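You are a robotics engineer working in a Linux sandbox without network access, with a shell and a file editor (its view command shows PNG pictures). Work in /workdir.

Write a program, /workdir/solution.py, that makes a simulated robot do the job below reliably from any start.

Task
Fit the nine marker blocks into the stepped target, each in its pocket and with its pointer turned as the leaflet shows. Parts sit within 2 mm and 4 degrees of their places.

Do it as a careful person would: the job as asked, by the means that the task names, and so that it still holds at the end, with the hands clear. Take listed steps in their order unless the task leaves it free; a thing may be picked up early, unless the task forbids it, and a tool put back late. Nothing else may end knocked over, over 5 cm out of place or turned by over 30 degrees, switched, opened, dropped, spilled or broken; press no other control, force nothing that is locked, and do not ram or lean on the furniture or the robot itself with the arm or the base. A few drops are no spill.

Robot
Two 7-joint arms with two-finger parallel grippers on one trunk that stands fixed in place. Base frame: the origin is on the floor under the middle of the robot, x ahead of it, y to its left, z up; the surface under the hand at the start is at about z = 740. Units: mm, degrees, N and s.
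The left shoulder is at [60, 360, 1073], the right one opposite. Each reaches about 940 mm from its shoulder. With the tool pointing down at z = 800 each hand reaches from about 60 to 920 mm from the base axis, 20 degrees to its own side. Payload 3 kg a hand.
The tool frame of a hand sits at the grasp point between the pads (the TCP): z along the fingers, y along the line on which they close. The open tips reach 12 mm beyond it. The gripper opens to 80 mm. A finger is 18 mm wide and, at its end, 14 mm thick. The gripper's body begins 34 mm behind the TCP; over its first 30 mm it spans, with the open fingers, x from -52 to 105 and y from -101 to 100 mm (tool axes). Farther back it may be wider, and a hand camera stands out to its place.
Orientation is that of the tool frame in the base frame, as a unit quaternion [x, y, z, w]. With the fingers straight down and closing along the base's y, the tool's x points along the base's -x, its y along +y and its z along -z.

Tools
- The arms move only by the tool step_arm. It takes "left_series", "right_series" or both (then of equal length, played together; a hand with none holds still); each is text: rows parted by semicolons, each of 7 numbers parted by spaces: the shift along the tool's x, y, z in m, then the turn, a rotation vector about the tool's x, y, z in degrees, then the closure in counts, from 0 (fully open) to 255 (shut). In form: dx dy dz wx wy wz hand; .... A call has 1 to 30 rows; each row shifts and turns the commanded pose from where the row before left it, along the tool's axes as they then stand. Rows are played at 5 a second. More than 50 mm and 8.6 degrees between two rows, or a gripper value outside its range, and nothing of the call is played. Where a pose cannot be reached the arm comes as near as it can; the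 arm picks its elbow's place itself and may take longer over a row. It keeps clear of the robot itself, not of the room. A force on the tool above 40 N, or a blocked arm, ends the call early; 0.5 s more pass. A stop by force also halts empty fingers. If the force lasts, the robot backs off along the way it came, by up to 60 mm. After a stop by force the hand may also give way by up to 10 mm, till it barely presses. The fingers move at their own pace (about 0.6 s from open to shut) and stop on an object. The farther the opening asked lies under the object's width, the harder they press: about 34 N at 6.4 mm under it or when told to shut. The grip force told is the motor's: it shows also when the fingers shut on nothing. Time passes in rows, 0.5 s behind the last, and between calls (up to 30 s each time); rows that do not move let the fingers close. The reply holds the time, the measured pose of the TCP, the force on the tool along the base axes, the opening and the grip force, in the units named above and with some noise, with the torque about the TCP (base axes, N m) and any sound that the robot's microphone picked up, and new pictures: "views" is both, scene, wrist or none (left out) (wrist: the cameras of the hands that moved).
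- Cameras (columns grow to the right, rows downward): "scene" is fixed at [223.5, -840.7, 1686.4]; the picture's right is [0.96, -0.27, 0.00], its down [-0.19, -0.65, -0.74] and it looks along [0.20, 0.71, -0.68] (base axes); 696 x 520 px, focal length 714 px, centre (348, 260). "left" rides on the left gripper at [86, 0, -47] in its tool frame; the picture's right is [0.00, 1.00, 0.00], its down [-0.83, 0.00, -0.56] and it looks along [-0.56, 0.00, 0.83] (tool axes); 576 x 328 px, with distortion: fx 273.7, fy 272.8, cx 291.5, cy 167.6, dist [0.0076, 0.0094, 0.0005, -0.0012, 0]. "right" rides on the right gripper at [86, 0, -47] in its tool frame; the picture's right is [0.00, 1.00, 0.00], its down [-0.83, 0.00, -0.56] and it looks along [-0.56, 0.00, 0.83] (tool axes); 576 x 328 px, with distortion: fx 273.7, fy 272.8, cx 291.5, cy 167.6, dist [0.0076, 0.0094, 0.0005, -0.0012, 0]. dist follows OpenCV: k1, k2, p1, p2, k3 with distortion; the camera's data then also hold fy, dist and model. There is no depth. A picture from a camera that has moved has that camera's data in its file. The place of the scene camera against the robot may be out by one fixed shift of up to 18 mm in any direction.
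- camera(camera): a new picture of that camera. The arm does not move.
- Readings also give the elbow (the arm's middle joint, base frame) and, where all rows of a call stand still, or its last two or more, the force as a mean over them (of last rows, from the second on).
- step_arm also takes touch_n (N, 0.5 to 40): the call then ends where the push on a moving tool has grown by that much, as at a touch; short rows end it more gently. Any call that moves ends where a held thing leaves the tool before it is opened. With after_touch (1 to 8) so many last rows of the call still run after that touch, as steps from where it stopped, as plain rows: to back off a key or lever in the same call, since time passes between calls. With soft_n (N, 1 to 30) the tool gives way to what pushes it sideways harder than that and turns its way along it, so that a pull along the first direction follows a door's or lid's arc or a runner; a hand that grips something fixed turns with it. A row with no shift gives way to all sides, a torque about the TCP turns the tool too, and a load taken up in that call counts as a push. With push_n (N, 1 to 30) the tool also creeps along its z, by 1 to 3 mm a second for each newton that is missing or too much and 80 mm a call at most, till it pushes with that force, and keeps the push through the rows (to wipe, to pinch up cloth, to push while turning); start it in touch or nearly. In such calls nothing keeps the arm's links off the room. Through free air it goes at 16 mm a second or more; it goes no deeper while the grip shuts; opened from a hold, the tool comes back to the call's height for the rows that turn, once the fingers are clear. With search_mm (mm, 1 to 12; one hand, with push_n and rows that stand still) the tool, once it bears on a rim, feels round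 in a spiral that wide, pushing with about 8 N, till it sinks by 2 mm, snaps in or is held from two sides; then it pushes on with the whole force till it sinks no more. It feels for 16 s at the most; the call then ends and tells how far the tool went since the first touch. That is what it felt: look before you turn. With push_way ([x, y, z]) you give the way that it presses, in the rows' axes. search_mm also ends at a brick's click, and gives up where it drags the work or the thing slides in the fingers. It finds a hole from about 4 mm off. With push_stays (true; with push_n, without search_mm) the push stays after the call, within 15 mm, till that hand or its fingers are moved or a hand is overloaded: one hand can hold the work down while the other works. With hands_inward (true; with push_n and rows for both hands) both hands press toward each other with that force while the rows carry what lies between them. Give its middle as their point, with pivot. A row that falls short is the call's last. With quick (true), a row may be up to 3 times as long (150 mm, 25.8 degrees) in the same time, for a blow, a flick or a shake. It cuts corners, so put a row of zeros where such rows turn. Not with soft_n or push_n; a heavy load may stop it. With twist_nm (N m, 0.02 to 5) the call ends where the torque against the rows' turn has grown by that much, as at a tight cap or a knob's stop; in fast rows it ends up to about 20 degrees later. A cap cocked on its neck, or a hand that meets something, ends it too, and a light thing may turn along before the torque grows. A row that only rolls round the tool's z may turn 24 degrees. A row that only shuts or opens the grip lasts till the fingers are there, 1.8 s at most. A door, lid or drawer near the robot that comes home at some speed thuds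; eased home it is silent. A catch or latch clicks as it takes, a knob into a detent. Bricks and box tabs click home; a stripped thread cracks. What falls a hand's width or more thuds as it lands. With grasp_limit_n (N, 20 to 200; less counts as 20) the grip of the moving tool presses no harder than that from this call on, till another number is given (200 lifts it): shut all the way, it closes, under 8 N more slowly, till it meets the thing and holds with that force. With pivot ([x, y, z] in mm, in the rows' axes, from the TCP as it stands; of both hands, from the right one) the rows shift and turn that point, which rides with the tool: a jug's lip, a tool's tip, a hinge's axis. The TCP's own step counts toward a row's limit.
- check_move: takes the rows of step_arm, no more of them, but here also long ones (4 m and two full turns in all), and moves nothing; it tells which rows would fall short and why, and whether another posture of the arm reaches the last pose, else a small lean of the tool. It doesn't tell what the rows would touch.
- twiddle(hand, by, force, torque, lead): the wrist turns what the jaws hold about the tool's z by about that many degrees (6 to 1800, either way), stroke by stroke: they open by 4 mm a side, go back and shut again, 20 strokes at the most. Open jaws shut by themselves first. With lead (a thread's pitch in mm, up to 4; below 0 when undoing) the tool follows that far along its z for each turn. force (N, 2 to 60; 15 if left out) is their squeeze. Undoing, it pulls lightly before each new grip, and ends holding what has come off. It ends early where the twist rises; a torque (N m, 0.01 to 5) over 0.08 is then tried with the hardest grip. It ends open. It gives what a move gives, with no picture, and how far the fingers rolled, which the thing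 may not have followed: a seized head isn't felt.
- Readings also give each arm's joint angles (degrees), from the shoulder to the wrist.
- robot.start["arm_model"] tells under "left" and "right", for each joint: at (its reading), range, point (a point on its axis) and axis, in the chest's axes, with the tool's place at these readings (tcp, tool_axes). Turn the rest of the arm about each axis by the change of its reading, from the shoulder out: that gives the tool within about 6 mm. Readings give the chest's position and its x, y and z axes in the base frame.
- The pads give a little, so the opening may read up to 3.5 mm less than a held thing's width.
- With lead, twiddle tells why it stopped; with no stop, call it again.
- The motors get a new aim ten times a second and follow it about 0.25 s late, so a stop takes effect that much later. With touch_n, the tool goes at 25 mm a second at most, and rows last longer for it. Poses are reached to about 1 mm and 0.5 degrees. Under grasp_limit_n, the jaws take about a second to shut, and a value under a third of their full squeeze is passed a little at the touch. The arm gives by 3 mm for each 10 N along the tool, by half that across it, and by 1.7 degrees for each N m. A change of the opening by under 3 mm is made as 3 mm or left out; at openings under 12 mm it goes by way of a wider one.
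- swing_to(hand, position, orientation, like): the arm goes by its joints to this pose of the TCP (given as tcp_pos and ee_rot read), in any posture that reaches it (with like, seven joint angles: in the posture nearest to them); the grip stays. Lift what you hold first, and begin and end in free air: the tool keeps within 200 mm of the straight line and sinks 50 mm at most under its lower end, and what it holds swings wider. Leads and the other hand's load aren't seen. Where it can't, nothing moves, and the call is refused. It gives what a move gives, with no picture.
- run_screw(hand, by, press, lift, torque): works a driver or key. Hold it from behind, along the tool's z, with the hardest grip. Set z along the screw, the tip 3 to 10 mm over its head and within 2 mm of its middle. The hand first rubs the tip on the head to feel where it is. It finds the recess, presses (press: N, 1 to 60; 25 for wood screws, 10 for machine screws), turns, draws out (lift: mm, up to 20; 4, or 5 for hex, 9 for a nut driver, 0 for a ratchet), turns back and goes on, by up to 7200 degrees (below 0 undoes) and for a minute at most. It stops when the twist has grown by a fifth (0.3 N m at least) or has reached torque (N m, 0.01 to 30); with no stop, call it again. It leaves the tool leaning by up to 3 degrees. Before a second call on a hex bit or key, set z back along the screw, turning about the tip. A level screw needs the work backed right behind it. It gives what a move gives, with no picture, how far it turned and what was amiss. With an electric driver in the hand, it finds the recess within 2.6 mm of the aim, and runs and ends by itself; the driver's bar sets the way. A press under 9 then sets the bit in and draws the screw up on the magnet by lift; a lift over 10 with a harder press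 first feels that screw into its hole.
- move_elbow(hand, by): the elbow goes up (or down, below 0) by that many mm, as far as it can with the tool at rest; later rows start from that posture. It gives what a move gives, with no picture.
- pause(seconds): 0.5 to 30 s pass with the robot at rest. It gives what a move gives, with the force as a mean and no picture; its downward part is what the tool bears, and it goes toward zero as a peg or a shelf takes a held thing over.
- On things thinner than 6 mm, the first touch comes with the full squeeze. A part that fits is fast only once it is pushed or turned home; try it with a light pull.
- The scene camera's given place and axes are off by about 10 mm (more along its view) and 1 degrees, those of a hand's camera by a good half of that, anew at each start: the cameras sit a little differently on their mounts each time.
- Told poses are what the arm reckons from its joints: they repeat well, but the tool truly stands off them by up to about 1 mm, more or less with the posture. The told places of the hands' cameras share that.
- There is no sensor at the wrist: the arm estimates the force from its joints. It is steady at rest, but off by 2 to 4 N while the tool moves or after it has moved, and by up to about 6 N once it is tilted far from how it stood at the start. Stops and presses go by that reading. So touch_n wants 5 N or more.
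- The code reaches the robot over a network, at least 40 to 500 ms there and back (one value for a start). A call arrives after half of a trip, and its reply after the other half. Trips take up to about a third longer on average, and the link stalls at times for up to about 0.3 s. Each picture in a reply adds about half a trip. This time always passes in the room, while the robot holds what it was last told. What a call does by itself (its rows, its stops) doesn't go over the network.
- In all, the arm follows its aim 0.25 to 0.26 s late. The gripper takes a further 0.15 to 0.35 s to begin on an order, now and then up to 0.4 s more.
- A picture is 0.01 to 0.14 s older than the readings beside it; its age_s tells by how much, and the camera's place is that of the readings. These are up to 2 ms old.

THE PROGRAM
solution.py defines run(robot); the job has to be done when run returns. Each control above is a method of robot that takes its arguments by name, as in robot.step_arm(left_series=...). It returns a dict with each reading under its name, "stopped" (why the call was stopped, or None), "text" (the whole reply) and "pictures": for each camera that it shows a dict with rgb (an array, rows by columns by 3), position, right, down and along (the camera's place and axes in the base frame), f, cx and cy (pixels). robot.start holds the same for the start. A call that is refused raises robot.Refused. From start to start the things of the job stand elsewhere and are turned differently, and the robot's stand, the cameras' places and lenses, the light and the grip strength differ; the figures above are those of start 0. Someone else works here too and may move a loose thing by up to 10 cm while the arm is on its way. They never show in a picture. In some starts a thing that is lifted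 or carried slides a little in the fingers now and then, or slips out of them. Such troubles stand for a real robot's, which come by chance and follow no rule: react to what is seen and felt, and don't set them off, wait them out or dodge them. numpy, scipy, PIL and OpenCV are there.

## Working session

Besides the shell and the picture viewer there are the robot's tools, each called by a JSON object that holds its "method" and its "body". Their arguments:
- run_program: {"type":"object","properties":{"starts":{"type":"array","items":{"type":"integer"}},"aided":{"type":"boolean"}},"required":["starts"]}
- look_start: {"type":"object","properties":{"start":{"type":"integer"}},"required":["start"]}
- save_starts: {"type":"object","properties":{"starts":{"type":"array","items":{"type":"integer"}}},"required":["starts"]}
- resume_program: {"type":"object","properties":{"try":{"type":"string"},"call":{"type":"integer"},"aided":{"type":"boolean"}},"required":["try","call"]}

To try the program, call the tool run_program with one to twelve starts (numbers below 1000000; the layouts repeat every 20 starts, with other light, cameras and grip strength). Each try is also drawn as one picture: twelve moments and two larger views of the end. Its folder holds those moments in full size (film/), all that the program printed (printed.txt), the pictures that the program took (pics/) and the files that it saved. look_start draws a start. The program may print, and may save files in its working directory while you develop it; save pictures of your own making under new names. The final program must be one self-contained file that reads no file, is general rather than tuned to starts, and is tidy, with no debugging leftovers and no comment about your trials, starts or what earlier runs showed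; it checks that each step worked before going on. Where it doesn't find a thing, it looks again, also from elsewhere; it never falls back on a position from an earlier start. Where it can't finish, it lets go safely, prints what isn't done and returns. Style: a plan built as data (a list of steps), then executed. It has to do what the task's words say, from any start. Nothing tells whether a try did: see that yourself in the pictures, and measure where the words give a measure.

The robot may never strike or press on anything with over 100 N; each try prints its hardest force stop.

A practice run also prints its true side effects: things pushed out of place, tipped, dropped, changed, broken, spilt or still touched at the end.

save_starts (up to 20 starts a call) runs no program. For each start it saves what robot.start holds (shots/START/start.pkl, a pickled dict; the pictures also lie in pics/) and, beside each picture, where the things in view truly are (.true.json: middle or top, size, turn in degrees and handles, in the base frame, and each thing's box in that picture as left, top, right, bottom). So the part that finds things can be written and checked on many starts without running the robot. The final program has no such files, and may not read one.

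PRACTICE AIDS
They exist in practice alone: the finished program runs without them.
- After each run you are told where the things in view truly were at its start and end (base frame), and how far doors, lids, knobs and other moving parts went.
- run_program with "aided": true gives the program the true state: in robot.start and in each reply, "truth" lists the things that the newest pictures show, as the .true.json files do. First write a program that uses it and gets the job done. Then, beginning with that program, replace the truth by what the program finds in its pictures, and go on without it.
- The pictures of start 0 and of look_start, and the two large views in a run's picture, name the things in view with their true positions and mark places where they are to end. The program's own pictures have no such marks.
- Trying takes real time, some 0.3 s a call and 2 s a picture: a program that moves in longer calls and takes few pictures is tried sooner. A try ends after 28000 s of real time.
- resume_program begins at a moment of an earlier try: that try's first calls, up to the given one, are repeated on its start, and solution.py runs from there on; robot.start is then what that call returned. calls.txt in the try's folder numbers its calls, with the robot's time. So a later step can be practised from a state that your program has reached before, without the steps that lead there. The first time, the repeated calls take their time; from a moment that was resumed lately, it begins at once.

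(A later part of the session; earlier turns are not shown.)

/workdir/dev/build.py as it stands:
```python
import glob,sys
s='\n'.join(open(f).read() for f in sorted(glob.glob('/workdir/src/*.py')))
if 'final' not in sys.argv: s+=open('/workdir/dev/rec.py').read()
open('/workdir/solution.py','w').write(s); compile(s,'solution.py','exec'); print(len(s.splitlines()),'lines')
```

```bash
cd /workdir && cat src/4_planner.py
```

```text
# ---------------------------------------------------------------------------------------------
# What is known of the bench
# ---------------------------------------------------------------------------------------------

MAT_LOW, MAT_HIGH = (-300, -330), (400, 330)


class Bench:
    def __init__(self):
        self.target = self.leaflet = None
        self.blocks = {}
        self.lost = {}  # for each block that has to be looked for, where it was last

    def seat(self, colour):
        return self.target @ seat(colour)

    def is_seated(self, colour):
        return colour in self.blocks and is_near(self.blocks[colour], self.seat(colour), 4, 6)

    def loose(self):
        return [colour for colour in self.blocks if not self.is_seated(colour)]

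    def note(self, colour, pose):
        self.lost.pop(colour, None)
        self.blocks[colour] = pose
        if self.is_seated(colour):
            self.blocks[colour] = self.seat(colour)

    def lose(self, colour):
        if colour in self.blocks:
            self.lost[colour] = self.blocks.pop(colour)[:3, 3]

    def block_boxes(self, *without):
        return [block_box(pose) for colour, pose in self.blocks.items() if colour not in without]

    def fixtures(self):
        boxes = [box(step(z=BENCH_Z), (0, -900, -50), (1500, 900, 0))]
        if self.target is not None:
            boxes += target_boxes(self.target) + beyond_mat_boxes(self.target)
        if self.leaflet is not None:
            boxes += leaflet_boxes(self.leaflet)
        return boxes

    def obstacles(self, *without):
        return self.fixtures() + self.block_boxes(*without)

    def observe(self, view, centre, held=None):
        """Bring the blocks up to date with a picture; returns those that it shows for certain."""
        seen = set()
        for colour in [colour for colour in self.blocks if colour != held]:
            fit = fit_resting_block(view, colour, self.blocks[colour], self.obstacles(colour))
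            if fit.points >= 45 and fit.support > 0.75:
                self.note(colour, fit.pose)
                seen.add(colour)
            elif fit.points >= 30 and fit.support < 0.4:
                self.lose(colour)
        return seen | self.discover(view, centre, 280, set(LEAFLET) - seen - {held})

    def discover(self, view, centre, size, wanted):
        """Note those of the wanted blocks that lie face up on a square of the bench."""
        found, plane = set(), step(*centre[:2], BENCH_Z + BLOCK_HEIGHT)
        for colour, pose, match in spot_blocks(view, plane, size):
            if match > 0.68 and colour in wanted - found:
                fit = fit_resting_block(view, colour, pose, self.obstacles(colour))
                room = clearance([block_box(fit.pose)], self.obstacles(colour))
                if fit.points >= 45 and fit.support > 0.7 and room > -5:
                    self.note(colour, fit.pose)
                    found.add(colour)
        return found

    def strays(self, view, colour):
        """(point, pixels) for each patch of a block's colour on the mat that nothing explains."""
        card = np.array(list(product([0], (-LEAFLET_HALF_WIDTH, 0, LEAFLET_HALF_WIDTH),
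                                     np.linspace(15, LEAFLET_LENGTH, 5))))
        shapes = [transform(self.leaflet @ step(ry=LEAFLET_LEAN), card)]
        shapes += [transform(pose, BLOCK_CORNERS * 1.05) for other, pose in self.blocks.items()
                   if abs(hue_and_saturation(other)[0] - hue_and_saturation(colour)[0]) < 15]
        for pixels in patches(view, colour, shapes):
            point = intersect([view], [pixels])
            place = transform(np.linalg.inv(self.target), point[None])[0, :2]
            width = np.ptp(pixels, axis=0).max() / view.focal[0] * np.linalg.norm(view.eye - point)
            if (place > MAT_LOW).all() and (place < MAT_HIGH).all() and 15 < width < 130:
                yield point, pixels


# ---------------------------------------------------------------------------------------------
# Choosing grips, moves and routes
# ---------------------------------------------------------------------------------------------

PICK_PLAY, RELEASE_PLAY = 10, 7
HOVER_TO_PICK, HOVER_TO_PLACE = 60.0, 45.0
FINGER_ROOM, BODY_ROOM, TRAVEL_ROOM = (0.0, 8.0), (3.0, 15.0), (3.0, 15.0)  # least and ample
LEANS, STEEP_LEANS = (0, 8, -8, 15, -15, 22, -22, 30, -30), (40, -40, 50, -50)
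MAT_SPOTS = list(product(range(-210, 50, 35), range(-210, 211, 35)))

# In a cramped place the hand keeps off the block's middle: along its sides, upward, or sideways,
# so that one finger pushes the block to the other as they shut.
OFFSETS = sorted(product((0, -9, 9), (0, -7, 7, -15, 15), (0, 4, 6.5)), key=np.linalg.norm)

# Tilts at which a block is let go on the mat, the best first: it then comes to rest face up, on
# its side or face down. A block that has fallen is so turned face up in one or two moves.
RELEASE_TILTS = (0, 12, -12, 24, -24, 34, -34, 90, -90, 100, -100, 108, -108, 180)

# `tool` is the tool's pose in the block's frame once the fingers are shut on it.
Grip = namedtuple("Grip", "hand tool width sideways")
Move = namedtuple("Move", "colour grip goal")


def backed(tool, distance):
    """The tool drawn back as steeply upward as it can go without moving across its pads."""
    way = tool[2, :3] * (1, 0, 1)
    return tool @ step(*distance * way / np.linalg.norm(way))


def approach_pose(block, grip):
    return block @ grip.tool @ step(y=grip.sideways)


def approach_opening(grip):
    return grip.width + PICK_PLAY + 2 * abs(grip.sideways)


def release_opening(grip):
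    return grip.width + RELEASE_PLAY


def grips(hands, block, offsets):
    """(awkwardness, grip) with the pads on two opposite faces and their tips at the middle."""
    leans = LEANS if tilt(block) < 6 else LEANS + STEEP_LEANS
    for across in (way for way in FACES if abs(block[2, :3] @ way) < 0.6):
        up = max((way for way in FACES if way @ across == 0), key=lambda way: block[2, :3] @ way)
        width = np.ptp(BLOCK_CORNERS @ across)
        centre = BLOCK_MIDDLE @ pose_of(np.c_[np.cross(across, up), across, up], 0)
        for (along, sideways, above), lean, hand in product(offsets, leans, hands):
            slant = np.sin(np.radians(lean))
            tips = downward((along + 5 * slant, 0, above + 9 * abs(slant)), lean=lean)
            awkward = (0.8 * abs(lean) + 2 * abs(along) + 2 * abs(sideways)
                       + (4 + abs(lean)) * above + (2 * BLOCK_HALF - width))
            yield awkward, Grip(hand, centre @ tips @ step(z=-12), width, sideways)


def pose_cost(hand, tool, opening, obstacles):
    """How awkward it is to come down to a tool pose from above; infinite if it cannot be done."""
    if tilt(tool) < 125:
        return np.inf
    reach = min(hand.spare_reach(tool), hand.spare_reach(backed(tool, HOVER_TO_PICK)))
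    if reach < 0:
        return np.inf
    shoulder, wrist = hand.bends(backed(tool, HOVER_TO_PICK))
    cost = (0.4 * max(0, 50 - reach) + 0.05 * abs(hand.yaw(tool))
            + 2 * max(0, 14 - shoulder) + max(0, 20 - wrist))
    for shape, (least, ample) in ((BODY_BOXES, BODY_ROOM), (finger_boxes(opening), FINGER_ROOM)):
        room = clearance(placed(tool, shape) + placed(backed(tool, 40), shape), obstacles, ample)
        if room < least:
            return np.inf
        cost += 50 * ((ample - room) / (ample - least)) ** 2
    return cost


def pick_cost(block, grip, obstacles):
    tool = approach_pose(block, grip)
    pushed = block_box(raised(tool @ np.linalg.inv(grip.tool), 4))
    if grip.sideways and clearance([pushed], obstacles) < 2:
        return np.inf
    return pose_cost(grip.hand, tool, approach_opening(grip), obstacles)


def release_cost(goal, grip, obstacles):
    return pose_cost(grip.hand, goal @ grip.tool, release_opening(grip), obstacles)


def ranked(options):
    """The possible ones of these (cost, option) pairs, the cheapest first."""
    return sorted((pair for pair in options if pair[0] < np.inf), key=lambda pair: pair[0])


def letting_go(held, goal, obstacles):
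    """Of these (cost, grip) pairs, those with which a block can be let go at a goal."""
    return ranked((cost + release_cost(goal, grip, obstacles), grip) for cost, grip in held)


def tipped(flat, grip, angle):
    """A block's pose on the mat, tilted about one of its long edges that runs across the hand."""
    across = grip.tool[:3, 1 if grip.width > BLOCK_HEIGHT else 0]
    axis = max(SIDEWAYS, key=lambda way: way @ across)
    pose = flat @ BLOCK_MIDDLE @ step(0, 0, 0, *angle * axis) @ np.linalg.inv(BLOCK_MIDDLE)
    return raised(pose, BENCH_Z - transform(pose, BLOCK_CORNERS)[:, 2].min())


class Planner:
    def __init__(self, hands, bench):
        self.hands, self.bench = hands, bench

    def holds(self, block, obstacles):
        """The ways to take hold of a block; grips off its middle only where others are tight."""
        found = []
        for offsets in (OFFSETS[:1], OFFSETS[1:]):
            found = ranked(found + [(awkward + pick_cost(block, grip, obstacles), grip)
                                    for awkward, grip in grips(self.hands, block, offsets)])
            if found and found[0][0] < 45:
                break
        return found

    def at_its_turn(self, colour):
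        """The fixed things and the seated blocks as they will be when this block's turn comes."""
        earlier = list(LEAFLET)[:list(LEAFLET).index(colour)]
        return self.bench.fixtures() + [block_box(self.bench.seat(other)) for other in earlier]

    def moves(self, colour):
        """Moves that bring a block nearer to its seat, the best first."""
        bench = self.bench
        block, goal, obstacles = bench.blocks[colour], bench.seat(colour), bench.obstacles(colour)
        others = [other for other in bench.loose() if other != colour]
        for other in others:
            if self.must_make_way(other, colour):
                yield from self.moves_aside(other)
        held = self.holds(block, obstacles)
        if tilt(block) < 60 and clearance([block_box(raised(goal, 15))], obstacles) > 2:
            for _, grip in letting_go(held, goal, obstacles)[:6]:
                yield Move(colour, grip, goal)
        yield from self.moves_aside(colour, held)
        for (_, grip), other in product(self.holds(block, bench.obstacles(colour, *others))[:1],
                                        others):
            if pick_cost(block, grip, [block_box(bench.blocks[other])]) == np.inf:
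                yield from self.moves_aside(other)

    def must_make_way(self, other, colour):
        """Whether a loose block lies on another's seat, or would be shut in once that is taken."""
        block, seated = self.bench.blocks[other], block_box(self.bench.seat(colour))
        room = clearance([block_box(block)], [seated], 130)
        then = self.at_its_turn(colour) + [seated]
        return room < 12 or room < 130 and not any(
            awkward + pick_cost(block, grip, then) < 60
            for awkward, grip in grips(self.hands, block, OFFSETS[:1]))

    def moves_aside(self, colour, held=None):
        """Moves to a free spot on the mat, with the block as nearly face up as may be."""
        obstacles = self.bench.obstacles(colour)
        if held is None:
            held = self.holds(self.bench.blocks[colour], obstacles)
        places = self.staging_places(colour) if held else []
        for angle in RELEASE_TILTS:
            usable = [(cost, grip) for cost, grip in held
                      if tilt(tipped(step(), grip, angle) @ grip.tool) > 125][:12]
            found = []
            for onward_cost, flat in places:
                options = ranked((onward_cost + cost + release_cost(goal, grip, obstacles),
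                                  Move(colour, grip, goal))
                                 for cost, grip in usable for goal in [tipped(flat, grip, angle)])
                found += options[:1]
                if len(found) > 15:
                    break
            yield from (move for _, move in ranked(found)[:6])

    def staging_places(self, colour):
        """(cost, pose) on the mat from which a block can go straight to its seat."""
        bench, later = self.bench, self.at_its_turn(colour)
        onward = letting_go(grips(self.hands, step(), OFFSETS[:1]), bench.seat(colour), later)[:4]
        obstacles = bench.obstacles(colour) + later
        poses = [spot @ step(rz=turn)
                 for spot, turn in product(self.free_spots(colour)[:12], range(0, 360, 30))]
        costs = [min((cost + pick_cost(pose, grip, obstacles) for cost, grip in onward),
                     default=np.inf) for pose in poses]
        return [(cost, pose) for cost, pose in zip(costs, poses) if cost < np.inf]

    def free_spots(self, colour):
        """Places on the mat with room round them: the roomiest and then the nearest come first."""
        bench, rated = self.bench, []
        others = bench.obstacles(colour)[1:]
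        for x, y in MAT_SPOTS:
            spot = bench.target @ step(x, y, BLOCK_HEIGHT)
            room = clearance([block_box(spot)], others, 60)
            if room > 25:
                rated.append((0.03 * gap(spot, bench.blocks[colour])[0] - room, spot))
        return [spot for _, spot in ranked(rated)]

    def route(self, hand, start, goal, move=None):
        """Waypoints up, across and down that keep the hand and its load clear, or else None."""
        shape, obstacles = finger_boxes(WIDE) + BODY_BOXES, self.bench.obstacles()
        if move:
            load = block_box(np.linalg.inv(move.grip.tool))
            shape = [*finger_boxes(release_opening(move.grip)), *BODY_BOXES, load]
            obstacles = self.bench.obstacles(move.colour)
        lowest = min(start[2, 3], goal[2, 3])
        best, (most, ample) = None, TRAVEL_ROOM
        for rise, retreat in sorted(product((0, 25, 50, 90, 150, 230), (0, 70, 140, 220)), key=sum):
            first, last = (raised(end, max(0, lowest + rise - end[2, 3])) for end in (start, goal))
            crossing = [first, last]
            if retreat:
                turning_point = (first[:3, 3] + last[:3, 3]) / 2
                turning_point[0] = min(first[0, 3], last[0, 3]) - retreat + 70
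                if move and turning_point[0] < self.bench.target[0, 3] + MAT_SPOTS[0][0]:
                    continue
                crossing[1:1] = [pose_of(end[:3, :3], turning_point) for end in (first, last)]
            poses = hand.trace(crossing, 20, 8)
            if min(map(hand.spare_reach, poses)) < min(0, hand.spare_reach(start)):
                continue
            sweep = [part for pose in poses for part in placed(pose, shape)]
            room = clearance(sweep, obstacles, ample)
            if room > most + 1:
                best, most = [*crossing, goal], room
            if room >= ample:
                break
        if best is None:
            return None
        return [end for before, end in zip([start, *best], best)
                if end is goal or not is_near(before, end, 2, 1)]
```

```bash
cd /workdir && cat src/5_job.py; cat dev/rec.py dev/hooks.py | head -120
```

```text
# ---------------------------------------------------------------------------------------------
# The job
# ---------------------------------------------------------------------------------------------

OVERVIEW, SEARCH_VIEW, CLOSE_UP = 440.0, 330.0, 200.0
TOUCH, PUSH = 8.0, 12.0
SURVEY_POINTS = ((-90, 150), (110, 170))
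SEARCH_POINTS = ((0, 0), (-150, 0), (-150, 220), (40, 220), (200, 270), (150, 60))


class Job:
    def __init__(self, robot):
        self.left, self.right = self.hands = Hand(robot, "left"), Hand(robot, "right")
        self.bench = Bench()
        self.planner = Planner(self.hands, self.bench)
        self.views = []
        self.held = None

    # ----- Getting about

    def use(self, hand):
        """Take the other hand out of this one's way, and this arm into an easy posture."""
        self.park(self.left if hand is self.right else self.right)
        if hand.is_wound_up():
            self.park(hand)
        hand.raise_elbow()

    def park(self, hand):
        """Take a hand to its rest; an arm that is wound up swings there from as high as it gets."""
        if not hand.is_wound_up() and not is_near(hand.pose, hand.rest, 10, 5):
            with suppress(Trouble):
                self.travel(hand, hand.rest)
        if hand.is_wound_up() or not is_near(hand.pose, hand.rest, 10, 5):
            with suppress(Trouble):
                hand.move(raised(hand.pose, max(0, hand.rest[2, 3] - hand.pose[2, 3])))
            with suppress(Trouble):
                self.travel(hand, raised(hand.rest, 130))
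            hand.swing_to_rest()

    def travel(self, hand, goal):
        route = self.planner.route(hand, hand.pose, goal, self.held)
        if route is None:
            raise Trouble(f"there is no clear way for the {hand.side} hand")
        hand.move(*route)

    def look_at(self, hand, point, distance, yaw=0):
        """A picture of a point from about that far off; None if the hand cannot get there."""
        self.use(hand)
        for lean, turn in product((-20, -10, 0, 10, 20), (0, 15, -15)):
            tool = hand.viewpoint(point, distance, yaw + turn, lean)
            room = clearance(placed(tool, finger_boxes(WIDE) + BODY_BOXES), self.bench.obstacles())
            if hand.spare_reach(tool) > 10 and room > 25:
                route = self.planner.route(hand, hand.pose, tool)
                if route and hand.can_follow(route):
                    hand.asked_opening = WIDE
                    hand.move(*route)
                    return hand.look()
        return None

    def easier_first(self, point):
        """The hands, by how near a point is to the middle of their reach."""
        return sorted(self.hands, key=lambda hand: abs(np.linalg.norm(hand.shoulder - point) - 680))

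    def on_bench(self, x, y, z=0.0):
        return (self.bench.target @ step(x, y, z))[:3, 3]

    # ----- Learning the bench

    def find_target(self):
        for x, y, hand in product((620, 780, 480), (120, 320), self.hands):
            view = self.look_at(hand, np.array([x, y * hand.sign, BENCH_Z]), OVERVIEW)
            match, pose = spot_target(view) if view else (0, None)
            if match > 0.62:
                self.bench.target = pose
                return
        raise Trouble("the target is not to be seen")

    def survey(self, hand):
        views = [self.look_at(hand, self.on_bench(x, y * hand.sign), OVERVIEW)
                 for x, y in SURVEY_POINTS]
        if not any(views):
            raise Trouble(f"the {hand.side} hand cannot look over the bench")
        self.views += filter(None, views)

    def locate_leaflet(self):
        for y, hand in product((60, 0, 260), self.hands):
            leaflet = find_leaflet(self.views, self.bench.target)
            if leaflet is not None:
                self.bench.leaflet = leaflet
                return
            view = self.look_at(hand, self.on_bench(170, y * hand.sign), OVERVIEW)
            self.views += filter(None, [view])
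        raise Trouble("the leaflet is not to be seen")

    def calibrate(self, hand):
        """Look at the target from several sides, until the three clearest views agree."""
        sights = []
        for yaw in (0, 55, -55, 30, -30, 80, -80):
            view = self.look_at(hand, self.on_bench(0, 0, MIDDLE_STEP), CLOSE_UP, yaw)
            fit = search_target(view, self.bench.target) if view else None
            if fit and fit.support > 0.55:
                self.views.append(view)
                sights = sorted([*sights, (view, fit)], key=lambda sight: -sight[1].support)
                spare = len(sights) - 3
                target = hand.calibrate(sights[:3], 0.8 + 0.6 * spare) if spare >= 0 else None
                if target is not None:
                    hand.balance_white(sights[0][0], target)
                    self.bench.target = target
                    return
        raise Trouble(f"the {hand.side} camera does not make out the target")

    def locate_blocks(self):
        bench = self.bench
        for view in self.views:
            bench.discover(view, view.eye + (100, 0, 0), 700, set(LEAFLET) - set(bench.blocks))
        for colour in LEAFLET:
            if colour not in bench.blocks:
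                self.seek(colour)

    def seek(self, colour):
        """Look for a block where it was last, then all over the mat; False if it is not found."""
        points = [self.bench.lost.pop(colour)] if colour in self.bench.lost else []
        points += [self.on_bench(x, side) for x, y in SEARCH_POINTS for side in sorted({y, -y})]
        for point in points:
            views = (self.look_at(hand, point, SEARCH_VIEW) for hand in self.easier_first(point))
            view = next(filter(None, views), None)
            for place, _ in list(self.bench.strays(view, colour))[:2] if view else []:
                if self.examine(colour, place):
                    return True
        return False

    def examine(self, colour, point):
        """Look at a patch of a block's colour from several sides, and note the block if it is."""
        bench, views, outlines = self.bench, [], []
        for hand, yaw in product(self.easier_first(point), (0, 70, -70, 120, -120)):
            view = self.look_at(hand, point, CLOSE_UP, yaw)
            near = [pixels for place, pixels in (bench.strays(view, colour) if view else [])
                    if np.linalg.norm(place - point) < 70]
            if view and bench.discover(view, point, 140, {colour}):
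                return True
            if view and not near and not views:
                return False
            if near:
                views.append(view)
                outlines.append(near[0])
                pose = fit_outlines(views, outlines) if len(views) >= 3 else None
                if pose is not None:
                    bench.note(colour, fit_fallen_block(views, colour, pose, bench.obstacles()))
                    return True
            if len(views) == 5:
                break
        return False

    # ----- Handling a block

    def fit(self, colour):
        for _ in range(12):
            if colour not in self.bench.blocks and not self.seek(colour):
                raise Trouble(f"the {colour} block is not to be seen")
            for other in list(self.bench.lost):
                self.seek(other)
            if self.bench.is_seated(colour):
                return
            if self.pick(self.approach(colour)):
                self.place()
        raise Trouble(f"the {colour} block does not get to its pocket")

    def approach(self, colour):
        """Take the first move that the arm can do to its end, and go to above its block."""
        for move in self.planner.moves(colour):
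            hand, place = move.grip.hand, move.goal @ move.grip.tool
            pick = approach_pose(self.bench.blocks[move.colour], move.grip)
            above = backed(pick, HOVER_TO_PICK)
            onward = self.planner.route(hand, above, raised(place, HOVER_TO_PLACE), move)
            if onward:
                self.use(hand)
                there = self.planner.route(hand, hand.pose, above)
                if there and hand.can_follow([*there, pick, above, *onward, place]):
                    hand.asked_opening = approach_opening(move.grip)
                    hand.move(*there)
                    hand.raise_elbow()
                    return move
        self.bench.lose(colour)
        raise Trouble(f"there is no way to move the {colour} block")

    def pick(self, move):
        """Look at the block, take it and lift it; False if it no longer lies as was planned for."""
        colour, hand, bench = move.colour, move.grip.hand, self.bench
        expected = bench.blocks[colour]
        bench.observe(hand.look(), expected[:3, 3])
        if (colour not in bench.blocks or not is_near(bench.blocks[colour], expected, 8, 8)
                or pick_cost(bench.blocks[colour], move.grip, bench.obstacles(colour)) == np.inf):
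            return False
        tool = approach_pose(bench.blocks[colour], move.grip)
        hand.move(backed(tool, 32))
        hand.feel_to(tool, TOUCH)
        if not is_near(hand.pose, tool, 2.5, 2):
            bench.lose(colour)
            raise Trouble(f"the fingers met something on the way down to the {colour} block")
        self.held = move
        hand.set_opening(SHUT)
        self.check_grip()
        hand.move(backed(hand.pose, HOVER_TO_PICK))
        self.measure_grip(hand.look())
        return True

    def still_holds(self):
        return self.held.grip.hand.is_gripping(self.held.grip.width)

    def check_grip(self):
        if not self.still_holds():
            raise Trouble(f"the {self.held.colour} block is not in the fingers")

    def measure_grip(self, view):
        """See how the held block sits in the fingers; False if the picture leaves that open."""
        self.check_grip()
        colour, grip, _ = self.held
        fit = fit_held_block(view, colour, view.tool @ np.linalg.inv(grip.tool))
        if fit.support > 0.7:
            grip = grip._replace(tool=np.linalg.inv(fit.pose) @ view.tool)
            self.held = self.held._replace(grip=grip)
        self.bench.blocks[colour] = view.tool @ np.linalg.inv(grip.tool)
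        return fit.support > 0.7

    def release_pose(self, goal):
        """Where the tool has to be to let the block go at a goal, gripped as it now is."""
        colour, grip, _ = self.held
        tool, obstacles = goal @ grip.tool, self.bench.obstacles(colour)
        shape = [block_box(raised(goal, RIM_HEIGHT + 5)),
                 *placed(tool, BODY_BOXES + finger_boxes(release_opening(grip)))]
        if grip.hand.spare_reach(tool) < -8 or clearance(shape, obstacles) < -1:
            raise Trouble(f"there is no longer room to let the {colour} block go as planned")
        return tool

    def place(self):
        """Carry the held block to its goal, let it go there and see how it lies."""
        colour, grip, goal = self.held
        hand = grip.hand
        self.travel(hand, raised(self.release_pose(goal), HOVER_TO_PLACE))
        to_pocket = is_near(goal, self.bench.seat(colour), 1, 1)
        if to_pocket:
            self.insert()
        else:
            self.put_on_mat()
        hand.set_opening(release_opening(grip))
        self.held = None
        self.bench.note(colour, goal)
        if not to_pocket:
            self.bench.lose(colour)
        hand.move(raised(hand.pose, HOVER_TO_PLACE))
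        if colour not in self.bench.observe(hand.look(), goal[:3, 3]):
            self.bench.lose(colour)

    def put_on_mat(self):
        colour, grip, goal = self.held
        view = grip.hand.look()
        self.measure_grip(view)
        self.bench.observe(view, goal[:3, 3], held=colour)
        grip.hand.feel_to(raised(self.release_pose(goal), -10), TOUCH)

    def insert(self):
        """Lower the held block into its pocket, aiming by a picture that shows them both."""
        colour, hand, bench = self.held.colour, self.held.grip.hand, self.bench
        for _ in range(4):
            view = hand.look()
            if not self.measure_grip(view):
                raise Trouble(f"the {colour} block does not sit in the fingers as it should")
            fit = fit_target(view, bench.target, bench.block_boxes())
            target = fit.pose if fit.support > 0.5 else bench.target
            tool = self.release_pose(target @ seat(colour))
            hand.feel_to(raised(tool, RIM_HEIGHT + 6), TOUCH)
            hand.feel_to(raised(tool, -4), PUSH)
            self.check_grip()
            if 2.5 < hand.pose[2, 3] - tool[2, 3] < RIM_HEIGHT + 3:
                hand.feel_for_hole(PUSH)
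            if hand.pose[2, 3] - tool[2, 3] < 2.5:
                return
            hand.move(raised(tool, HOVER_TO_PLACE))
        raise Trouble(f"the {colour} block does not go into its pocket")

    def recover(self):
        """After trouble: set down what is still held, and take the hands up off the bench."""
        if self.held and not self.still_holds():
            colour, grip, _ = self.held
            hand = grip.hand
            self.held = None
            self.bench.note(colour, step(*hand.pose[:2, 3], BENCH_Z + BLOCK_HEIGHT))
            self.bench.lose(colour)
            hand.set_opening(min(WIDE, max(grip.width, hand.opening) + RELEASE_PLAY))
        for hand in self.hands:
            if hand.pose[2, 3] < BENCH_Z + 100:
                with suppress(Trouble):
                    hand.move(backed(hand.pose, 45))
        if self.held:
            self.set_aside()

    def set_aside(self):
        """Put the held block on a free spot of the mat, or failing that down where it is."""
        colour, grip, _ = self.held
        hand = grip.hand
        for move in self.planner.moves_aside(colour, [(0, grip)]):
            tool = move.goal @ grip.tool
            route = self.planner.route(hand, hand.pose, raised(tool, HOVER_TO_PLACE), move)
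            if route and hand.can_follow([*route, tool]):
                self.held = move
                self.place()
                return
        hand.feel_to(raised(hand.pose, BENCH_Z - hand.pose[2, 3]), TOUCH)
        hand.set_opening(release_opening(grip))
        self.recover()

    def inspect(self):
        """See every block in its pocket; look for any that is not seen there, and fit it anew."""
        point, doubtful = self.on_bench(0, 0, MIDDLE_STEP + BLOCK_HEIGHT), set(LEAFLET)
        for hand, yaw in product(self.easier_first(point), (0, 50, -50)):
            view = self.look_at(hand, point, CLOSE_UP, yaw) if doubtful else None
            if view:
                doubtful -= self.bench.observe(view, point)
        for colour in doubtful:
            self.bench.lose(colour)
        for colour in LEAFLET:
            self.fit(colour)

    def clear_hands(self):
        for hand in self.hands:
            self.park(hand)


# Nothing more is tried after an essential step has failed, except to take the hands clear.
Step = namedtuple("Step", "name action arguments essential")


def build_plan(job):
    return [
        Step("find the target", job.find_target, (), True),
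        *(Step(f"look over the {hand.side} half of the bench", job.survey, (hand,), True)
          for hand in job.hands),
        Step("find the leaflet", job.locate_leaflet, (), True),
        *(Step(f"calibrate the {hand.side} camera", job.calibrate, (hand,), True)
          for hand in reversed(job.hands)),
        Step("place the leaflet more exactly", job.locate_leaflet, (), True),
        Step("find the blocks", job.locate_blocks, (), True),
        *(Step(f"fit the {colour} block", job.fit, (colour,), False) for colour in LEAFLET),
        Step("check every block", job.inspect, (), False),
        Step("take the hands clear", job.clear_hands, (), False),
    ]


def carry_out(job, task, tries=8):
    troubled = False
    for _ in range(tries):
        try:
            if troubled or job.held:
                job.recover()
            task.action(*task.arguments)
            return True
        except Trouble as trouble:
            print(f"{task.name}: {trouble}")
            troubled = True
    return False


def run(robot):
    job = Job(robot)
    *work, finish = build_plan(job)
    for task in work:
        if not carry_out(job, task) and task.essential:
            break
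    undone = [] if carry_out(job, finish) else [finish.name]
    undone += [f"fit the {colour} block" for colour in LEAFLET if not job.bench.is_seated(colour)]
    print("Not done: " + "; ".join(undone) if undone else "All nine blocks are in their pockets.")


# ---- dev recorder
import pickle as _pk, time as _tm, traceback as _tb, io as _io, contextlib as _cl
class _Rec:
    def __init__(s, robot):
        s._r = robot; s.start = robot.start; s.Refused = robot.Refused; s.log = [('start', {}, s._pack(robot.start))]; s.t = 0
    def _pack(s, rep):
        rep = dict(rep)
        if rep.get('pictures'):
            rep['pictures'] = {k: {**p, 'rgb': cv2.imencode('.png', np.asarray(p['rgb']))[1]} for k, p in rep['pictures'].items()}
        return rep
    def __getattr__(s, name):
        def call(**kw):
            try: rep = getattr(s._r, name)(**kw)
            except s.Refused as e:
                s.log.append((name, kw, {'refused': str(e)})); _note('REFUSED', name, str(e)[:200]); raise
            s.log.append((name, kw, s._pack(rep))); s.t = rep.get('time_s', s.t)
            if name == 'check_move':
                for k in rep:
                    if 'short' in k: _note('  check:', str(rep[k])[:200])
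            elif rep.get('stopped') and 'as was asked' not in rep['stopped']: _note('  STOP', rep['stopped'][:160])
            return rep
        return call
_TR = []; _R = [None]
def _note(*a):
    _TR.append('%3d %5.0f ' % (len(_R[0].log), _R[0].t) + ' '.join(str(x) for x in a))
def _f(v, n=1): return '[' + ' '.join('%.*f' % (n, x) for x in v) + ']'
def _p(T): return _f([*T[:3, 3], heading(T), np.degrees(np.arccos(np.clip(T[2, 2], -1, 1)))])
def _wrap(owner, name, after):
    f = getattr(owner, name) if not isinstance(owner, dict) else owner[name]
    def g(*a, **k):
        t = _tm.process_time(); r = f(*a, **k); after(r, _tm.process_time() - t, *a, **k); return r
    setattr(owner, name, g) if not isinstance(owner, dict) else owner.__setitem__(name, g)
exec(open('/workdir/dev/hooks.py').read())
_run = run
def run(robot):
    r = _R[0] = _Rec(robot); t0 = _tm.time(); _TR.clear()
    import builtins
    globals()['print'] = lambda *a: (_note('PRINT', *a), builtins.print(*[str(x)[:110] for x in a]))
    try: _run(r)
    except Exception:
        _note(_tb.format_exc()); builtins.print(_tb.format_exc()[-600:])
    finally:
        _pk.dump(r.log, open('log.pkl', 'wb')); open('trace.txt', 'w').write('\n'.join(_TR) + '\n')
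        builtins.print('real %.0f s, cpu %.0f s, robot %.0f s, calls %d' % (_tm.time() - t0, _tm.process_time(), r.t, len(r.log)))
_G = globals()
_wrap(_G, 'spot_target', lambda r, t, v: _note('spot_target %.2f' % r[0], _p(r[1])))
_wrap(_G, 'find_leaflet', lambda r, t, *a: _note('leaflet', 'NONE' if r is None else _p(r), '%.1fs' % t))
_wrap(_G, 'fit_target', lambda r, t, v, g, *a, **k: _note('  fit_target', _f(step_between(g, r.pose), 2), '%.2f/%d' % r[1:]))
_wrap(_G, 'search_target', lambda r, t, v, g: _note('  fit_target', _f(step_between(g, r.pose), 2), '%.2f/%d' % r[1:]))
_wrap(_G, 'fit_held_block', lambda r, t, v, c, e: _note('  held', c, _f(step_between(v.tool @ step(z=7), r.pose @ np.linalg.inv(e) @ v.tool @ step(z=7)), 2), '%.2f/%d' % r[1:], 'w', v.opening))
_wrap(Hand, 'calibrate', lambda r, t, h, *a: _note('PRINT calibration disagrees') if r is None else _note('calibrated', h.side, _f(step_between(CAMERA_MOUNT, h.mount), 2), _p(r), _f(h.white_gain, 2)))
_wrap(Job, 'approach', lambda m, t, j, c: _note('MOVE', m.colour, m.grip.hand.side, 'from', _p(j.bench.blocks[m.colour]), 'to', _p(m.goal), 'yaws %.0f %.0f lean %.0f' % (m.grip.hand.yaw(j.bench.blocks[m.colour] @ m.grip.tool), m.grip.hand.yaw(m.goal @ m.grip.tool), np.degrees(np.arcsin(m.grip.tool[2, 0])) * -1), _f((m.grip.tool @ step(z=12))[:3, 3], 0), m.grip.sideways, '' if is_near(m.goal, j.bench.seat(m.colour), 5, 5) else 'ASIDE', _f(m.grip.hand.joints, 0), '%.1fs' % t))
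_wrap(Hand, 'feel_to', lambda r, t, h, g, f: _note('    feel', f, _f(h.pose[:3, 3] - g[:3, 3]), _f(step_between(g, h.pose)[3:]), _R[0].log[-1][2][h.side + '_force'], 'touch' if _R[0].log[-1][2]['stopped'] else ''))
_wrap(Job, 'locate_blocks', lambda r, t, j: _note('blocks', {c: _p(p) for c, p in j.bench.blocks.items()}))
_wrap(Job, 'look_at', lambda r, t, j, h, p, d, y=0: _note('look_at', h.side, _f(p, 0), d, y, 'NONE' if r is None else _p(r.tool)))
_wrap(_G, 'fit_outlines', lambda r, t, v, o: _note('  outlines', len(v), 'NONE' if r is None else _p(r), '%.1fs' % t))
_wrap(Job, 'examine', lambda r, t, j, c, p: _note('EXAMINE', c, _f(p, 0), _p(j.bench.blocks[c]) if r else 'NO', _truth(c)))
_wrap(Job, 'seek', lambda r, t, j, c: r or _note('SEEK FAILED', c, _truth(c)))
def _truth(c):
    for n, k, r in _R[0].log[::-1]:
        if r.get('truth') and n == 'camera':
            return [(x['centre'], x['yaw'], x['tilt']) for x in r['truth'] if x['name'] == 'marker block' and (x['tilt'] or round(x['centre'][2]) not in (752, 764, 780, 796))]
_cmd = Hand.command
def _command(h, control, **k):
    q, p = list(h.joints), h.pose; r = _cmd(h, control, **k)
    if control != 'step_arm': _note('  ' + control, h.side, _f(q, 0), _f(h.joints, 0), _f(step_between(p, h.pose)), r or '')
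    elif 'search_mm' in k: _note('    SEARCH', _f(h.pose[:3, 3] - p[:3, 3]), [l[:200] for l in _R[0].log[-1][2]['text'].split('\n') if 'sank' in l or 'search' in l or 'spiral' in l or 'felt' in l])
    elif 'out of reach' in _R[0].log[-1][2]['text']: _note('  SHORT', _f(h.joints, 0), [l[:200] for l in _R[0].log[-1][2]['text'].split('\n') if 'out of reach' in l])
    return r
Hand.command = _command
_obs = Bench.observe
def _observe(b, v, c, *a, **kw):
    before = dict(b.blocks); seen = _obs(b, v, c, *a, **kw); out = []
    for k in LEAFLET:
        near = k in before and np.linalg.norm(before[k][:3, 3] - c) < 5
        if k in before and k not in b.blocks: out.append(k + ' LOST')
        elif k in b.blocks and k not in before: out.append(k + ' FOUND ' + _p(b.blocks[k]))
        elif k in seen:
            d = gap(before[k], b.blocks[k])
            if near or d[0] > 3 or d[1] > 4: out.append(k + ' ' + _f(step_between(before[k], b.blocks[k])) + (' seated' if b.is_seated(k) else ''))
        elif near: out.append(k + ' UNSURE')
    _note('  observe', len(seen), '; '.join(out)); return seen
Bench.observe = _observe
# ---- artificial drops, for practising the recovery
import os as _os
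if _os.path.exists('/workdir/dev/DROPS'):
    _cfg = eval(open('/workdir/dev/DROPS').read()); _rng = np.random.default_rng(_cfg['seed']); _travel = Job.travel; _dropped = []
    def _drop_travel(j, hand, goal):
        if j.held and _dropped.count(j.held.colour) < _cfg['each'] and len(_dropped) < _cfg['most'] and _rng.random() < _cfg['p']:
            route = j.planner.route(hand, hand.pose, goal, j.held)
            poses = hand.trace([hand.pose, *route], 10, 3)
            over = [i for i, p in enumerate(poses) if np.abs(p[:2, 3] - j.bench.target[:2, 3]).max() < _cfg['near']]
            if over:
                i = over[int(_rng.integers(len(over)))]; _dropped.append(j.held.colour)
                hand.play(hand.trace([hand.pose, *poses[4:i:4], poses[i], raised(poses[i], _cfg.get('up', 0))]))
                hand.set_opening(60); _note('TESTDROP', _p(hand.pose))
                raise Trouble('test drop')
        _travel(j, hand, goal)
    Job.travel = _drop_travel
```

```bash
cd /workdir && echo "dict(seed=1,p=0.8,each=1,most=7,near=105)" > dev/DROPS && python dev/build.py
```

```text
1658 lines
```

{"method": "run_program", "body": {"starts": [7,222,226,218], "aided": true}}

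```text
start 7: the program ran to its end; ended at 984 s after 557 calls; force stops 0; side effects: none; picture: runs/015_start7/film.png
truly, at the start (base frame, mm): marker block middle [624.0, -182.0, 752.0], turned -84.0 degrees; marker block middle [552.0, 208.0, 752.0], turned 139.0 degrees; marker block middle [411.0, 235.0, 752.0], turned -77.0 degrees; marker block middle [453.0, -182.0, 752.0], turned -76.0 degrees; marker block middle [422.0, 91.0, 752.0], turned 32.0 degrees; marker block middle [393.0, 162.0, 752.0], turned 61.0 degrees; marker block middle [361.0, -28.0, 752.0], turned -144.0 degrees; marker block middle [446.0, -114.0, 752.0], turned -165.0 degrees; marker block middle [455.0, -257.0, 752.0], turned 62.0 degrees; marker tin middle [494.0, 347.0, 752.0], turned -95.0 degrees; pocket camera middle [585.0, 347.0, 754.0], turned -86.0 degrees; green plug middle [499.0, -374.0, 747.0], turned -90.0 degrees; brown mailer right inner wall middle [438.0, 437.0, 741.0], turned to 0.0 degrees (shut 90.0, open 0.0); brown mailer right wall top middle [438.0, 465.0, 741.0], turned to -0.0 degrees (shut 90.0, open 0.0); brown mailer right outer wall middle [438.0, 493.0, 741.0], turned to -0.0 degrees (shut 90.0, open 0.0); leaflet middle [824.0, 4.0, 873.0], turned -91.0 degrees
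truly, at the end (base frame, mm): marker block middle [508.0, 75.0, 764.0], turned 0.0 degrees; marker block middle [508.0, 5.0, 764.0], turned -90.0 degrees; marker block middle [509.0, -65.0, 764.0], turned 90.0 degrees; marker block middle [564.0, 75.0, 780.0], turned 180.0 degrees; marker block middle [564.0, 5.0, 780.0], turned 90.0 degrees; marker block middle [564.0, -65.0, 780.0], turned 0.0 degrees; marker block middle [620.0, 75.0, 796.0], turned -90.0 degrees; marker block middle [620.0, 6.0, 796.0], turned -180.0 degrees; marker block middle [620.0, -65.0, 796.0], turned 0.0 degrees; red plug middle [497.0, -531.0, 747.0], turned -90.0 degrees; red plug middle [497.0, -479.0, 747.0], turned -90.0 degrees; red lead middle [400.0, -505.0, 743.0]; green plug middle [499.0, -426.0, 747.0], turned -90.0 degrees; green plug middle [499.0, -374.0, 747.0], turned -90.0 degrees; wiring chart middle [818.0, -610.0, 873.0], turned -90.0 degrees
truly, parts that move: brown mailer right inner wall turns from 90 (shut) to 0 (open) degrees: 0 at the start, 0 to 0 on the way, 0 at the end; brown mailer right wall top turns from 90 (shut) to 0 (open) degrees: -0 at the start, -0 to -0 on the way, -0 at the end; brown mailer right outer wall turns from 90 (shut) to 0 (open) degrees: -0 at the start, -0 to -0 on the way, -0 at the end; brown mailer back wall turns from 90 (shut) to 0 (open) degrees: -0 at the start, -0 to -0 on the way, -0 at the end; brown mailer left back ear turns from 90 (shut) to 0 (open) degrees: 0 at the start, 0 to 0 on the way, 0 at the end; brown mailer lid turns from 90 (shut) to 0 (open) degrees: -0 at the start, -0 to -0 on the way, -0 at the end; brown mailer left outer wall turns from 90 (shut) to 0 (open) degrees: -0 at the start, -0 to -0 on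 the way, -0 at the end; brown mailer left lid wing turns from 90 (shut) to 0 (open) degrees: 0 at the start, 0 to 0 on the way, 0 at the end
fit the teal block: test drop
fit the red block: the left hand did not arrive: stopped in row 3 (left hand): the held thing left the tool; t
fit the red block: test drop
fit the brown block: test drop
fit the yellow block: test drop
fit the yellow block: the left hand did not arrive: stopped in row 4 (left hand): the held thing left the tool
fit the purple block: test drop
fit the purple block: the right hand did not arrive: stopped in row 9 (right hand): the held thing left the to
fit the purple block: the left hand did not arrive: stopped in row 3 (left hand): the held thing left the tool
fit the orange block: test drop
fit the orange block: the right hand did not arrive: stopped in row 13 (right hand): the held thing left the t
fit the green block: test drop
All nine blocks are in their pockets.
real 953 s, cpu 74 s, robot 984 s, calls 558

start 222: the program ran to its end; ended at 806 s after 448 calls; force stops 0; side effects: none; picture: runs/015_start222/film.png
truly, at the start (base frame, mm): marker block middle [828.0, -238.0, 752.0], turned -120.0 degrees; marker block middle [467.0, 98.0, 752.0], turned 76.0 degrees; marker block middle [408.0, 3.0, 752.0], turned -90.0 degrees; marker block middle [628.0, -171.0, 752.0], turned -97.0 degrees; marker block middle [489.0, 219.0, 752.0], turned -59.0 degrees; marker block middle [566.0, 238.0, 752.0], turned -5.0 degrees; marker block middle [479.0, -95.0, 752.0], turned -123.0 degrees; marker block middle [389.0, 167.0, 752.0], turned -113.0 degrees; marker block middle [516.0, -243.0, 752.0], turned -141.0 degrees; green plug middle [549.0, -374.0, 747.0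], turned -90.0 degrees; green lead middle [449.0, -400.0, 743.0]; green plug middle [549.0, -426.0, 747.0], turned -90.0 degrees; red plug middle [547.0, -479.0, 747.0], turned -90.0 degrees; red lead middle [450.0, -505.0, 743.0]; pocket camera middle [635.0, 347.0, 754.0], turned -86.0 degrees; marker tin middle [544.0, 347.0, 752.0], turned -95.0 degrees
truly, at the end (base frame, mm): marker block middle [557.0, 76.0, 764.0], turned 0.0 degrees; marker block middle [558.0, 5.0, 764.0], turned -90.0 degrees; marker block middle [558.0, -65.0, 764.0], turned 89.0 degrees; marker block middle [614.0, 75.0, 780.0], turned 180.0 degrees; marker block middle [614.0, 6.0, 780.0], turned 90.0 degrees; marker block middle [614.0, -65.0, 780.0], turned 0.0 degrees; marker block middle [670.0, 75.0, 796.0], turned -90.0 degrees; marker block middle [670.0, 5.0, 796.0], turned -180.0 degrees; marker block middle [671.0, -64.0, 796.0], turned 0.0 degrees; red plug middle [547.0, -531.0, 747.0], turned -90.0 degrees; red lead middle [450.0, -505.0, 743.0]; brown mailer right outer wall middle [488.0, 493.0, 741.0], turned to -0.0 degrees (shut 90.0, open 0.0); brown mailer right back ear middle [563.0, 500.0, 741.0], turned to 0.0 degrees (shut 90.0, open 0.0); red plug middle [547.0, -479.0, 747.0], turned -90.0 degrees; brown mailer right wall top middle [488.0, 465.0, 741.0], turned to -0.0 degrees (shut 90.0, open 0.0); brown mailer right inner wall middle [488.0, 437.0, 741.0], turned to 0.0 degrees (shut 90.0, open 0.0)
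truly, parts that move: brown mailer back wall turns from 90 (shut) to 0 (open) degrees: -0 at the start, -0 to -0 on the way, -0 at the end; brown mailer lid turns from 90 (shut) to 0 (open) degrees: -0 at the start, -0 to -0 on the way, -0 at the end; brown mailer right outer wall turns from 90 (shut) to 0 (open) degrees: -0 at the start, -0 to -0 on the way, -0 at the end; brown mailer right back ear turns from 90 (shut) to 0 (open) degrees: 0 at the start, 0 to 0 on the way, 0 at the end; brown mailer right wall top turns from 90 (shut) to 0 (open) degrees: -0 at the start, -0 to -0 on the way, -0 at the end; brown mailer right lid wing turns from 90 (shut) to 0 (open) degrees: 0 at the start, 0 to 0 on the way, 0 at the end; brown mailer right inner wall turns from 90 (shut) to 0 (open) degrees: 0 at the start, 0 to 0 on the way, 0 at the end; brown mailer tuck flap turns from 90 (shut) to 0 (open) degrees: -0 at the start, -0 to -0 on the way, -0 at the end
fit the teal block: test drop
fit the red block: test drop
fit the brown block: test drop
fit the yellow block: test drop
fit the purple block: test drop
fit the orange block: test drop
fit the green block: test drop
All nine blocks are in their pockets.
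real 792 s, cpu 72 s, robot 806 s, calls 449

start 226: the program ran to its end; ended at 806 s after 479 calls; force stops 0; side effects: none; picture: runs/015_start226/film.png
truly, at the start (base frame, mm): marker block middle [338.0, -123.0, 752.0], turned -110.0 degrees; marker block middle [431.0, 249.0, 752.0], turned -138.0 degrees; marker block middle [543.0, -134.0, 752.0], turned 3.0 degrees; marker block middle [373.0, 49.0, 752.0], turned -87.0 degrees; marker block middle [357.0, 219.0, 752.0], turned 161.0 degrees; marker block middle [572.0, 274.0, 752.0], turned 180.0 degrees; marker block middle [442.0, -69.0, 752.0], turned -11.0 degrees; marker block middle [356.0, 151.0, 752.0], turned 73.0 degrees; marker block middle [330.0, -30.0, 752.0], turned -124.0 degrees; leaflet middle [716.0, 23.0, 873.0], turned -91.0 degrees; green plug middle [449.0, -274.0, 747.0], turned -90.0 degrees; pocket camera middle [535.0, 446.0, 754.0], turned -86.0 degrees; green plug middle [449.0, -326.0, 747.0], turned -90.0 degrees; red plug middle [447.0, -379.0, 747.0], turned -90.0 degrees; green lead middle [349.0, -300.0, 743.0]; red plug middle [447.0, -431.0, 747.0], turned -90.0 degrees
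truly, at the end (base frame, mm): marker block middle [458.0, 175.0, 764.0], turned 0.0 degrees; marker block middle [458.0, 105.0, 764.0], turned -90.0 degrees; marker block middle [458.0, 35.0, 764.0], turned 90.0 degrees; marker block middle [514.0, 175.0, 780.0], turned 180.0 degrees; marker block middle [514.0, 105.0, 780.0], turned 90.0 degrees; marker block middle [514.0, 35.0, 780.0], turned 0.0 degrees; marker block middle [570.0, 175.0, 796.0], turned -90.0 degrees; marker block middle [570.0, 106.0, 796.0], turned -180.0 degrees; marker block middle [571.0, 35.0, 796.0], turned 0.0 degrees; brown mailer right lid wing middle [542.0, 608.0, 741.0], turned to 0.0 degrees (shut 90.0, open 0.0); brown mailer right back ear middle [463.0, 600.0, 741.0], turned to 0.0 degrees (shut 90.0, open 0.0); brown mailer back wall middle [465.0, 715.0, 741.0], turned to -0.0 degrees (shut 90.0, open 0.0); brown mailer lid middle [541.0, 715.0, 741.0], turned to -0.0 degrees (shut 90.0, open 0.0); brown mailer right outer wall middle [388.0, 593.0, 741.0], turned to -0.0 degrees (shut 90.0, open 0.0); brown mailer middle [388.0, 715.0, 741.0], turned -90.0 degrees; brown mailer tuck flap middle [614.0, 715.0, 741.0], turned to -0.0 degrees (shut 90.0, open 0.0)
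truly, parts that move: brown mailer right lid wing turns from 90 (shut) to 0 (open) degrees: 0 at the start, 0 to 0 on the way, 0 at the end; brown mailer right back ear turns from 90 (shut) to 0 (open) degrees: 0 at the start, 0 to 0 on the way, 0 at the end; brown mailer back wall turns from 90 (shut) to 0 (open) degrees: -0 at the start, -0 to -0 on the way, -0 at the end; brown mailer lid turns from 90 (shut) to 0 (open) degrees: -0 at the start, -0 to -0 on the way, -0 at the end; brown mailer right outer wall turns from 90 (shut) to 0 (open) degrees: -0 at the start, -0 to -0 on the way, -0 at the end; brown mailer right wall top turns from 90 (shut) to 0 (open) degrees: -0 at the start, -0 to -0 on the way, -0 at the end; brown mailer tuck flap turns from 90 (shut) to 0 (open) degrees: -0 at the start, -0 to -0 on the way, -0 at the end; brown mailer right inner wall turns from 90 (shut) to 0 (open) degrees: 0 at the start, 0 to 0 on the way, 0 at the end
fit the teal block: test drop
fit the red block: test drop
fit the blue block: test drop
fit the yellow block: test drop
fit the purple block: test drop
fit the purple block: the purple block is not in the fingers
fit the orange block: test drop
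fit the green block: test drop
All nine blocks are in their pockets.
real 812 s, cpu 73 s, robot 806 s, calls 480

start 218: the program ran to its end; ended at 778 s after 468 calls; force stops 0; side effects: none; picture: runs/015_start218/film.png
truly, at the start (base frame, mm): marker block middle [546.0, -208.0, 752.0], turned 2.0 degrees; marker block middle [499.0, 184.0, 752.0], turned -141.0 degrees; marker block middle [328.0, -146.0, 752.0], turned 144.0 degrees; marker block middle [290.0, -61.0, 752.0], turned 73.0 degrees; marker block middle [329.0, 84.0, 752.0], turned 126.0 degrees; marker block middle [419.0, 217.0, 752.0], turned 108.0 degrees; marker block middle [405.0, -205.0, 752.0], turned 171.0 degrees; marker block middle [397.0, 150.0, 752.0], turned 175.0 degrees; marker block middle [472.0, -185.0, 752.0], turned 82.0 degrees; green plug middle [449.0, -374.0, 747.0], turned -90.0 degrees; green plug middle [449.0, -426.0, 747.0], turned -90.0 degrees; red plug middle [447.0, -479.0, 747.0], turned -90.0 degrees; red plug middle [447.0, -531.0, 747.0], turned -90.0 degrees; leaflet middle [759.0, -35.0, 873.0], turned -108.0 degrees; green lead middle [349.0, -400.0, 743.0]; red lead middle [349.0, -505.0, 743.0]
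truly, at the end (base frame, mm): marker block middle [458.0, 75.0, 764.0], turned 0.0 degrees; marker block middle [458.0, 5.0, 764.0], turned -90.0 degrees; marker block middle [458.0, -65.0, 764.0], turned 90.0 degrees; marker block middle [514.0, 75.0, 780.0], turned 180.0 degrees; marker block middle [514.0, 5.0, 780.0], turned 90.0 degrees; marker block middle [514.0, -65.0, 780.0], turned 0.0 degrees; marker block middle [570.0, 75.0, 796.0], turned -89.0 degrees; marker block middle [570.0, 5.0, 796.0], turned 180.0 degrees; marker block middle [570.0, -65.0, 796.0], turned 0.0 degrees; red plug middle [447.0, -531.0, 747.0], turned -90.0 degrees; red plug middle [447.0, -479.0, 747.0], turned -90.0 degrees; red lead middle [349.0, -505.0, 743.0]; green plug middle [449.0, -426.0, 747.0], turned -90.0 degrees; wiring chart middle [768.0, -610.0, 873.0], turned -90.0 degrees; pocket camera middle [535.0, 346.0, 754.0], turned -86.0 degrees
truly, parts that move: brown mailer back wall turns from 90 (shut) to 0 (open) degrees: -0 at the start, -0 to -0 on the way, -0 at the end; brown mailer lid turns from 90 (shut) to 0 (open) degrees: -0 at the start, -0 to -0 on the way, -0 at the end; brown mailer tuck flap turns from 90 (shut) to 0 (open) degrees: -0 at the start, -0 to -0 on the way, -0 at the end; brown mailer right lid wing turns from 90 (shut) to 0 (open) degrees: 0 at the start, 0 to 0 on the way, 0 at the end; brown mailer right back ear turns from 90 (shut) to 0 (open) degrees: 0 at the start, 0 to 0 on the way, 0 at the end; brown mailer right outer wall turns from 90 (shut) to 0 (open) degrees: -0 at the start, -0 to -0 on the way, -0 at the end; brown mailer right inner wall turns from 90 (shut) to 0 (open) degrees: 0 at the start, 0 to 0 on the way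, 0 at the end; brown mailer right wall top turns from 90 (shut) to 0 (open) degrees: -0 at the start, -0 to -0 on the way, -0 at the end
fit the teal block: test drop
fit the red block: test drop
fit the brown block: test drop
fit the yellow block: test drop
fit the purple block: test drop
fit the orange block: test drop
fit the green block: test drop
All nine blocks are in their pockets.
real 796 s, cpu 71 s, robot 778 s, calls 469
```

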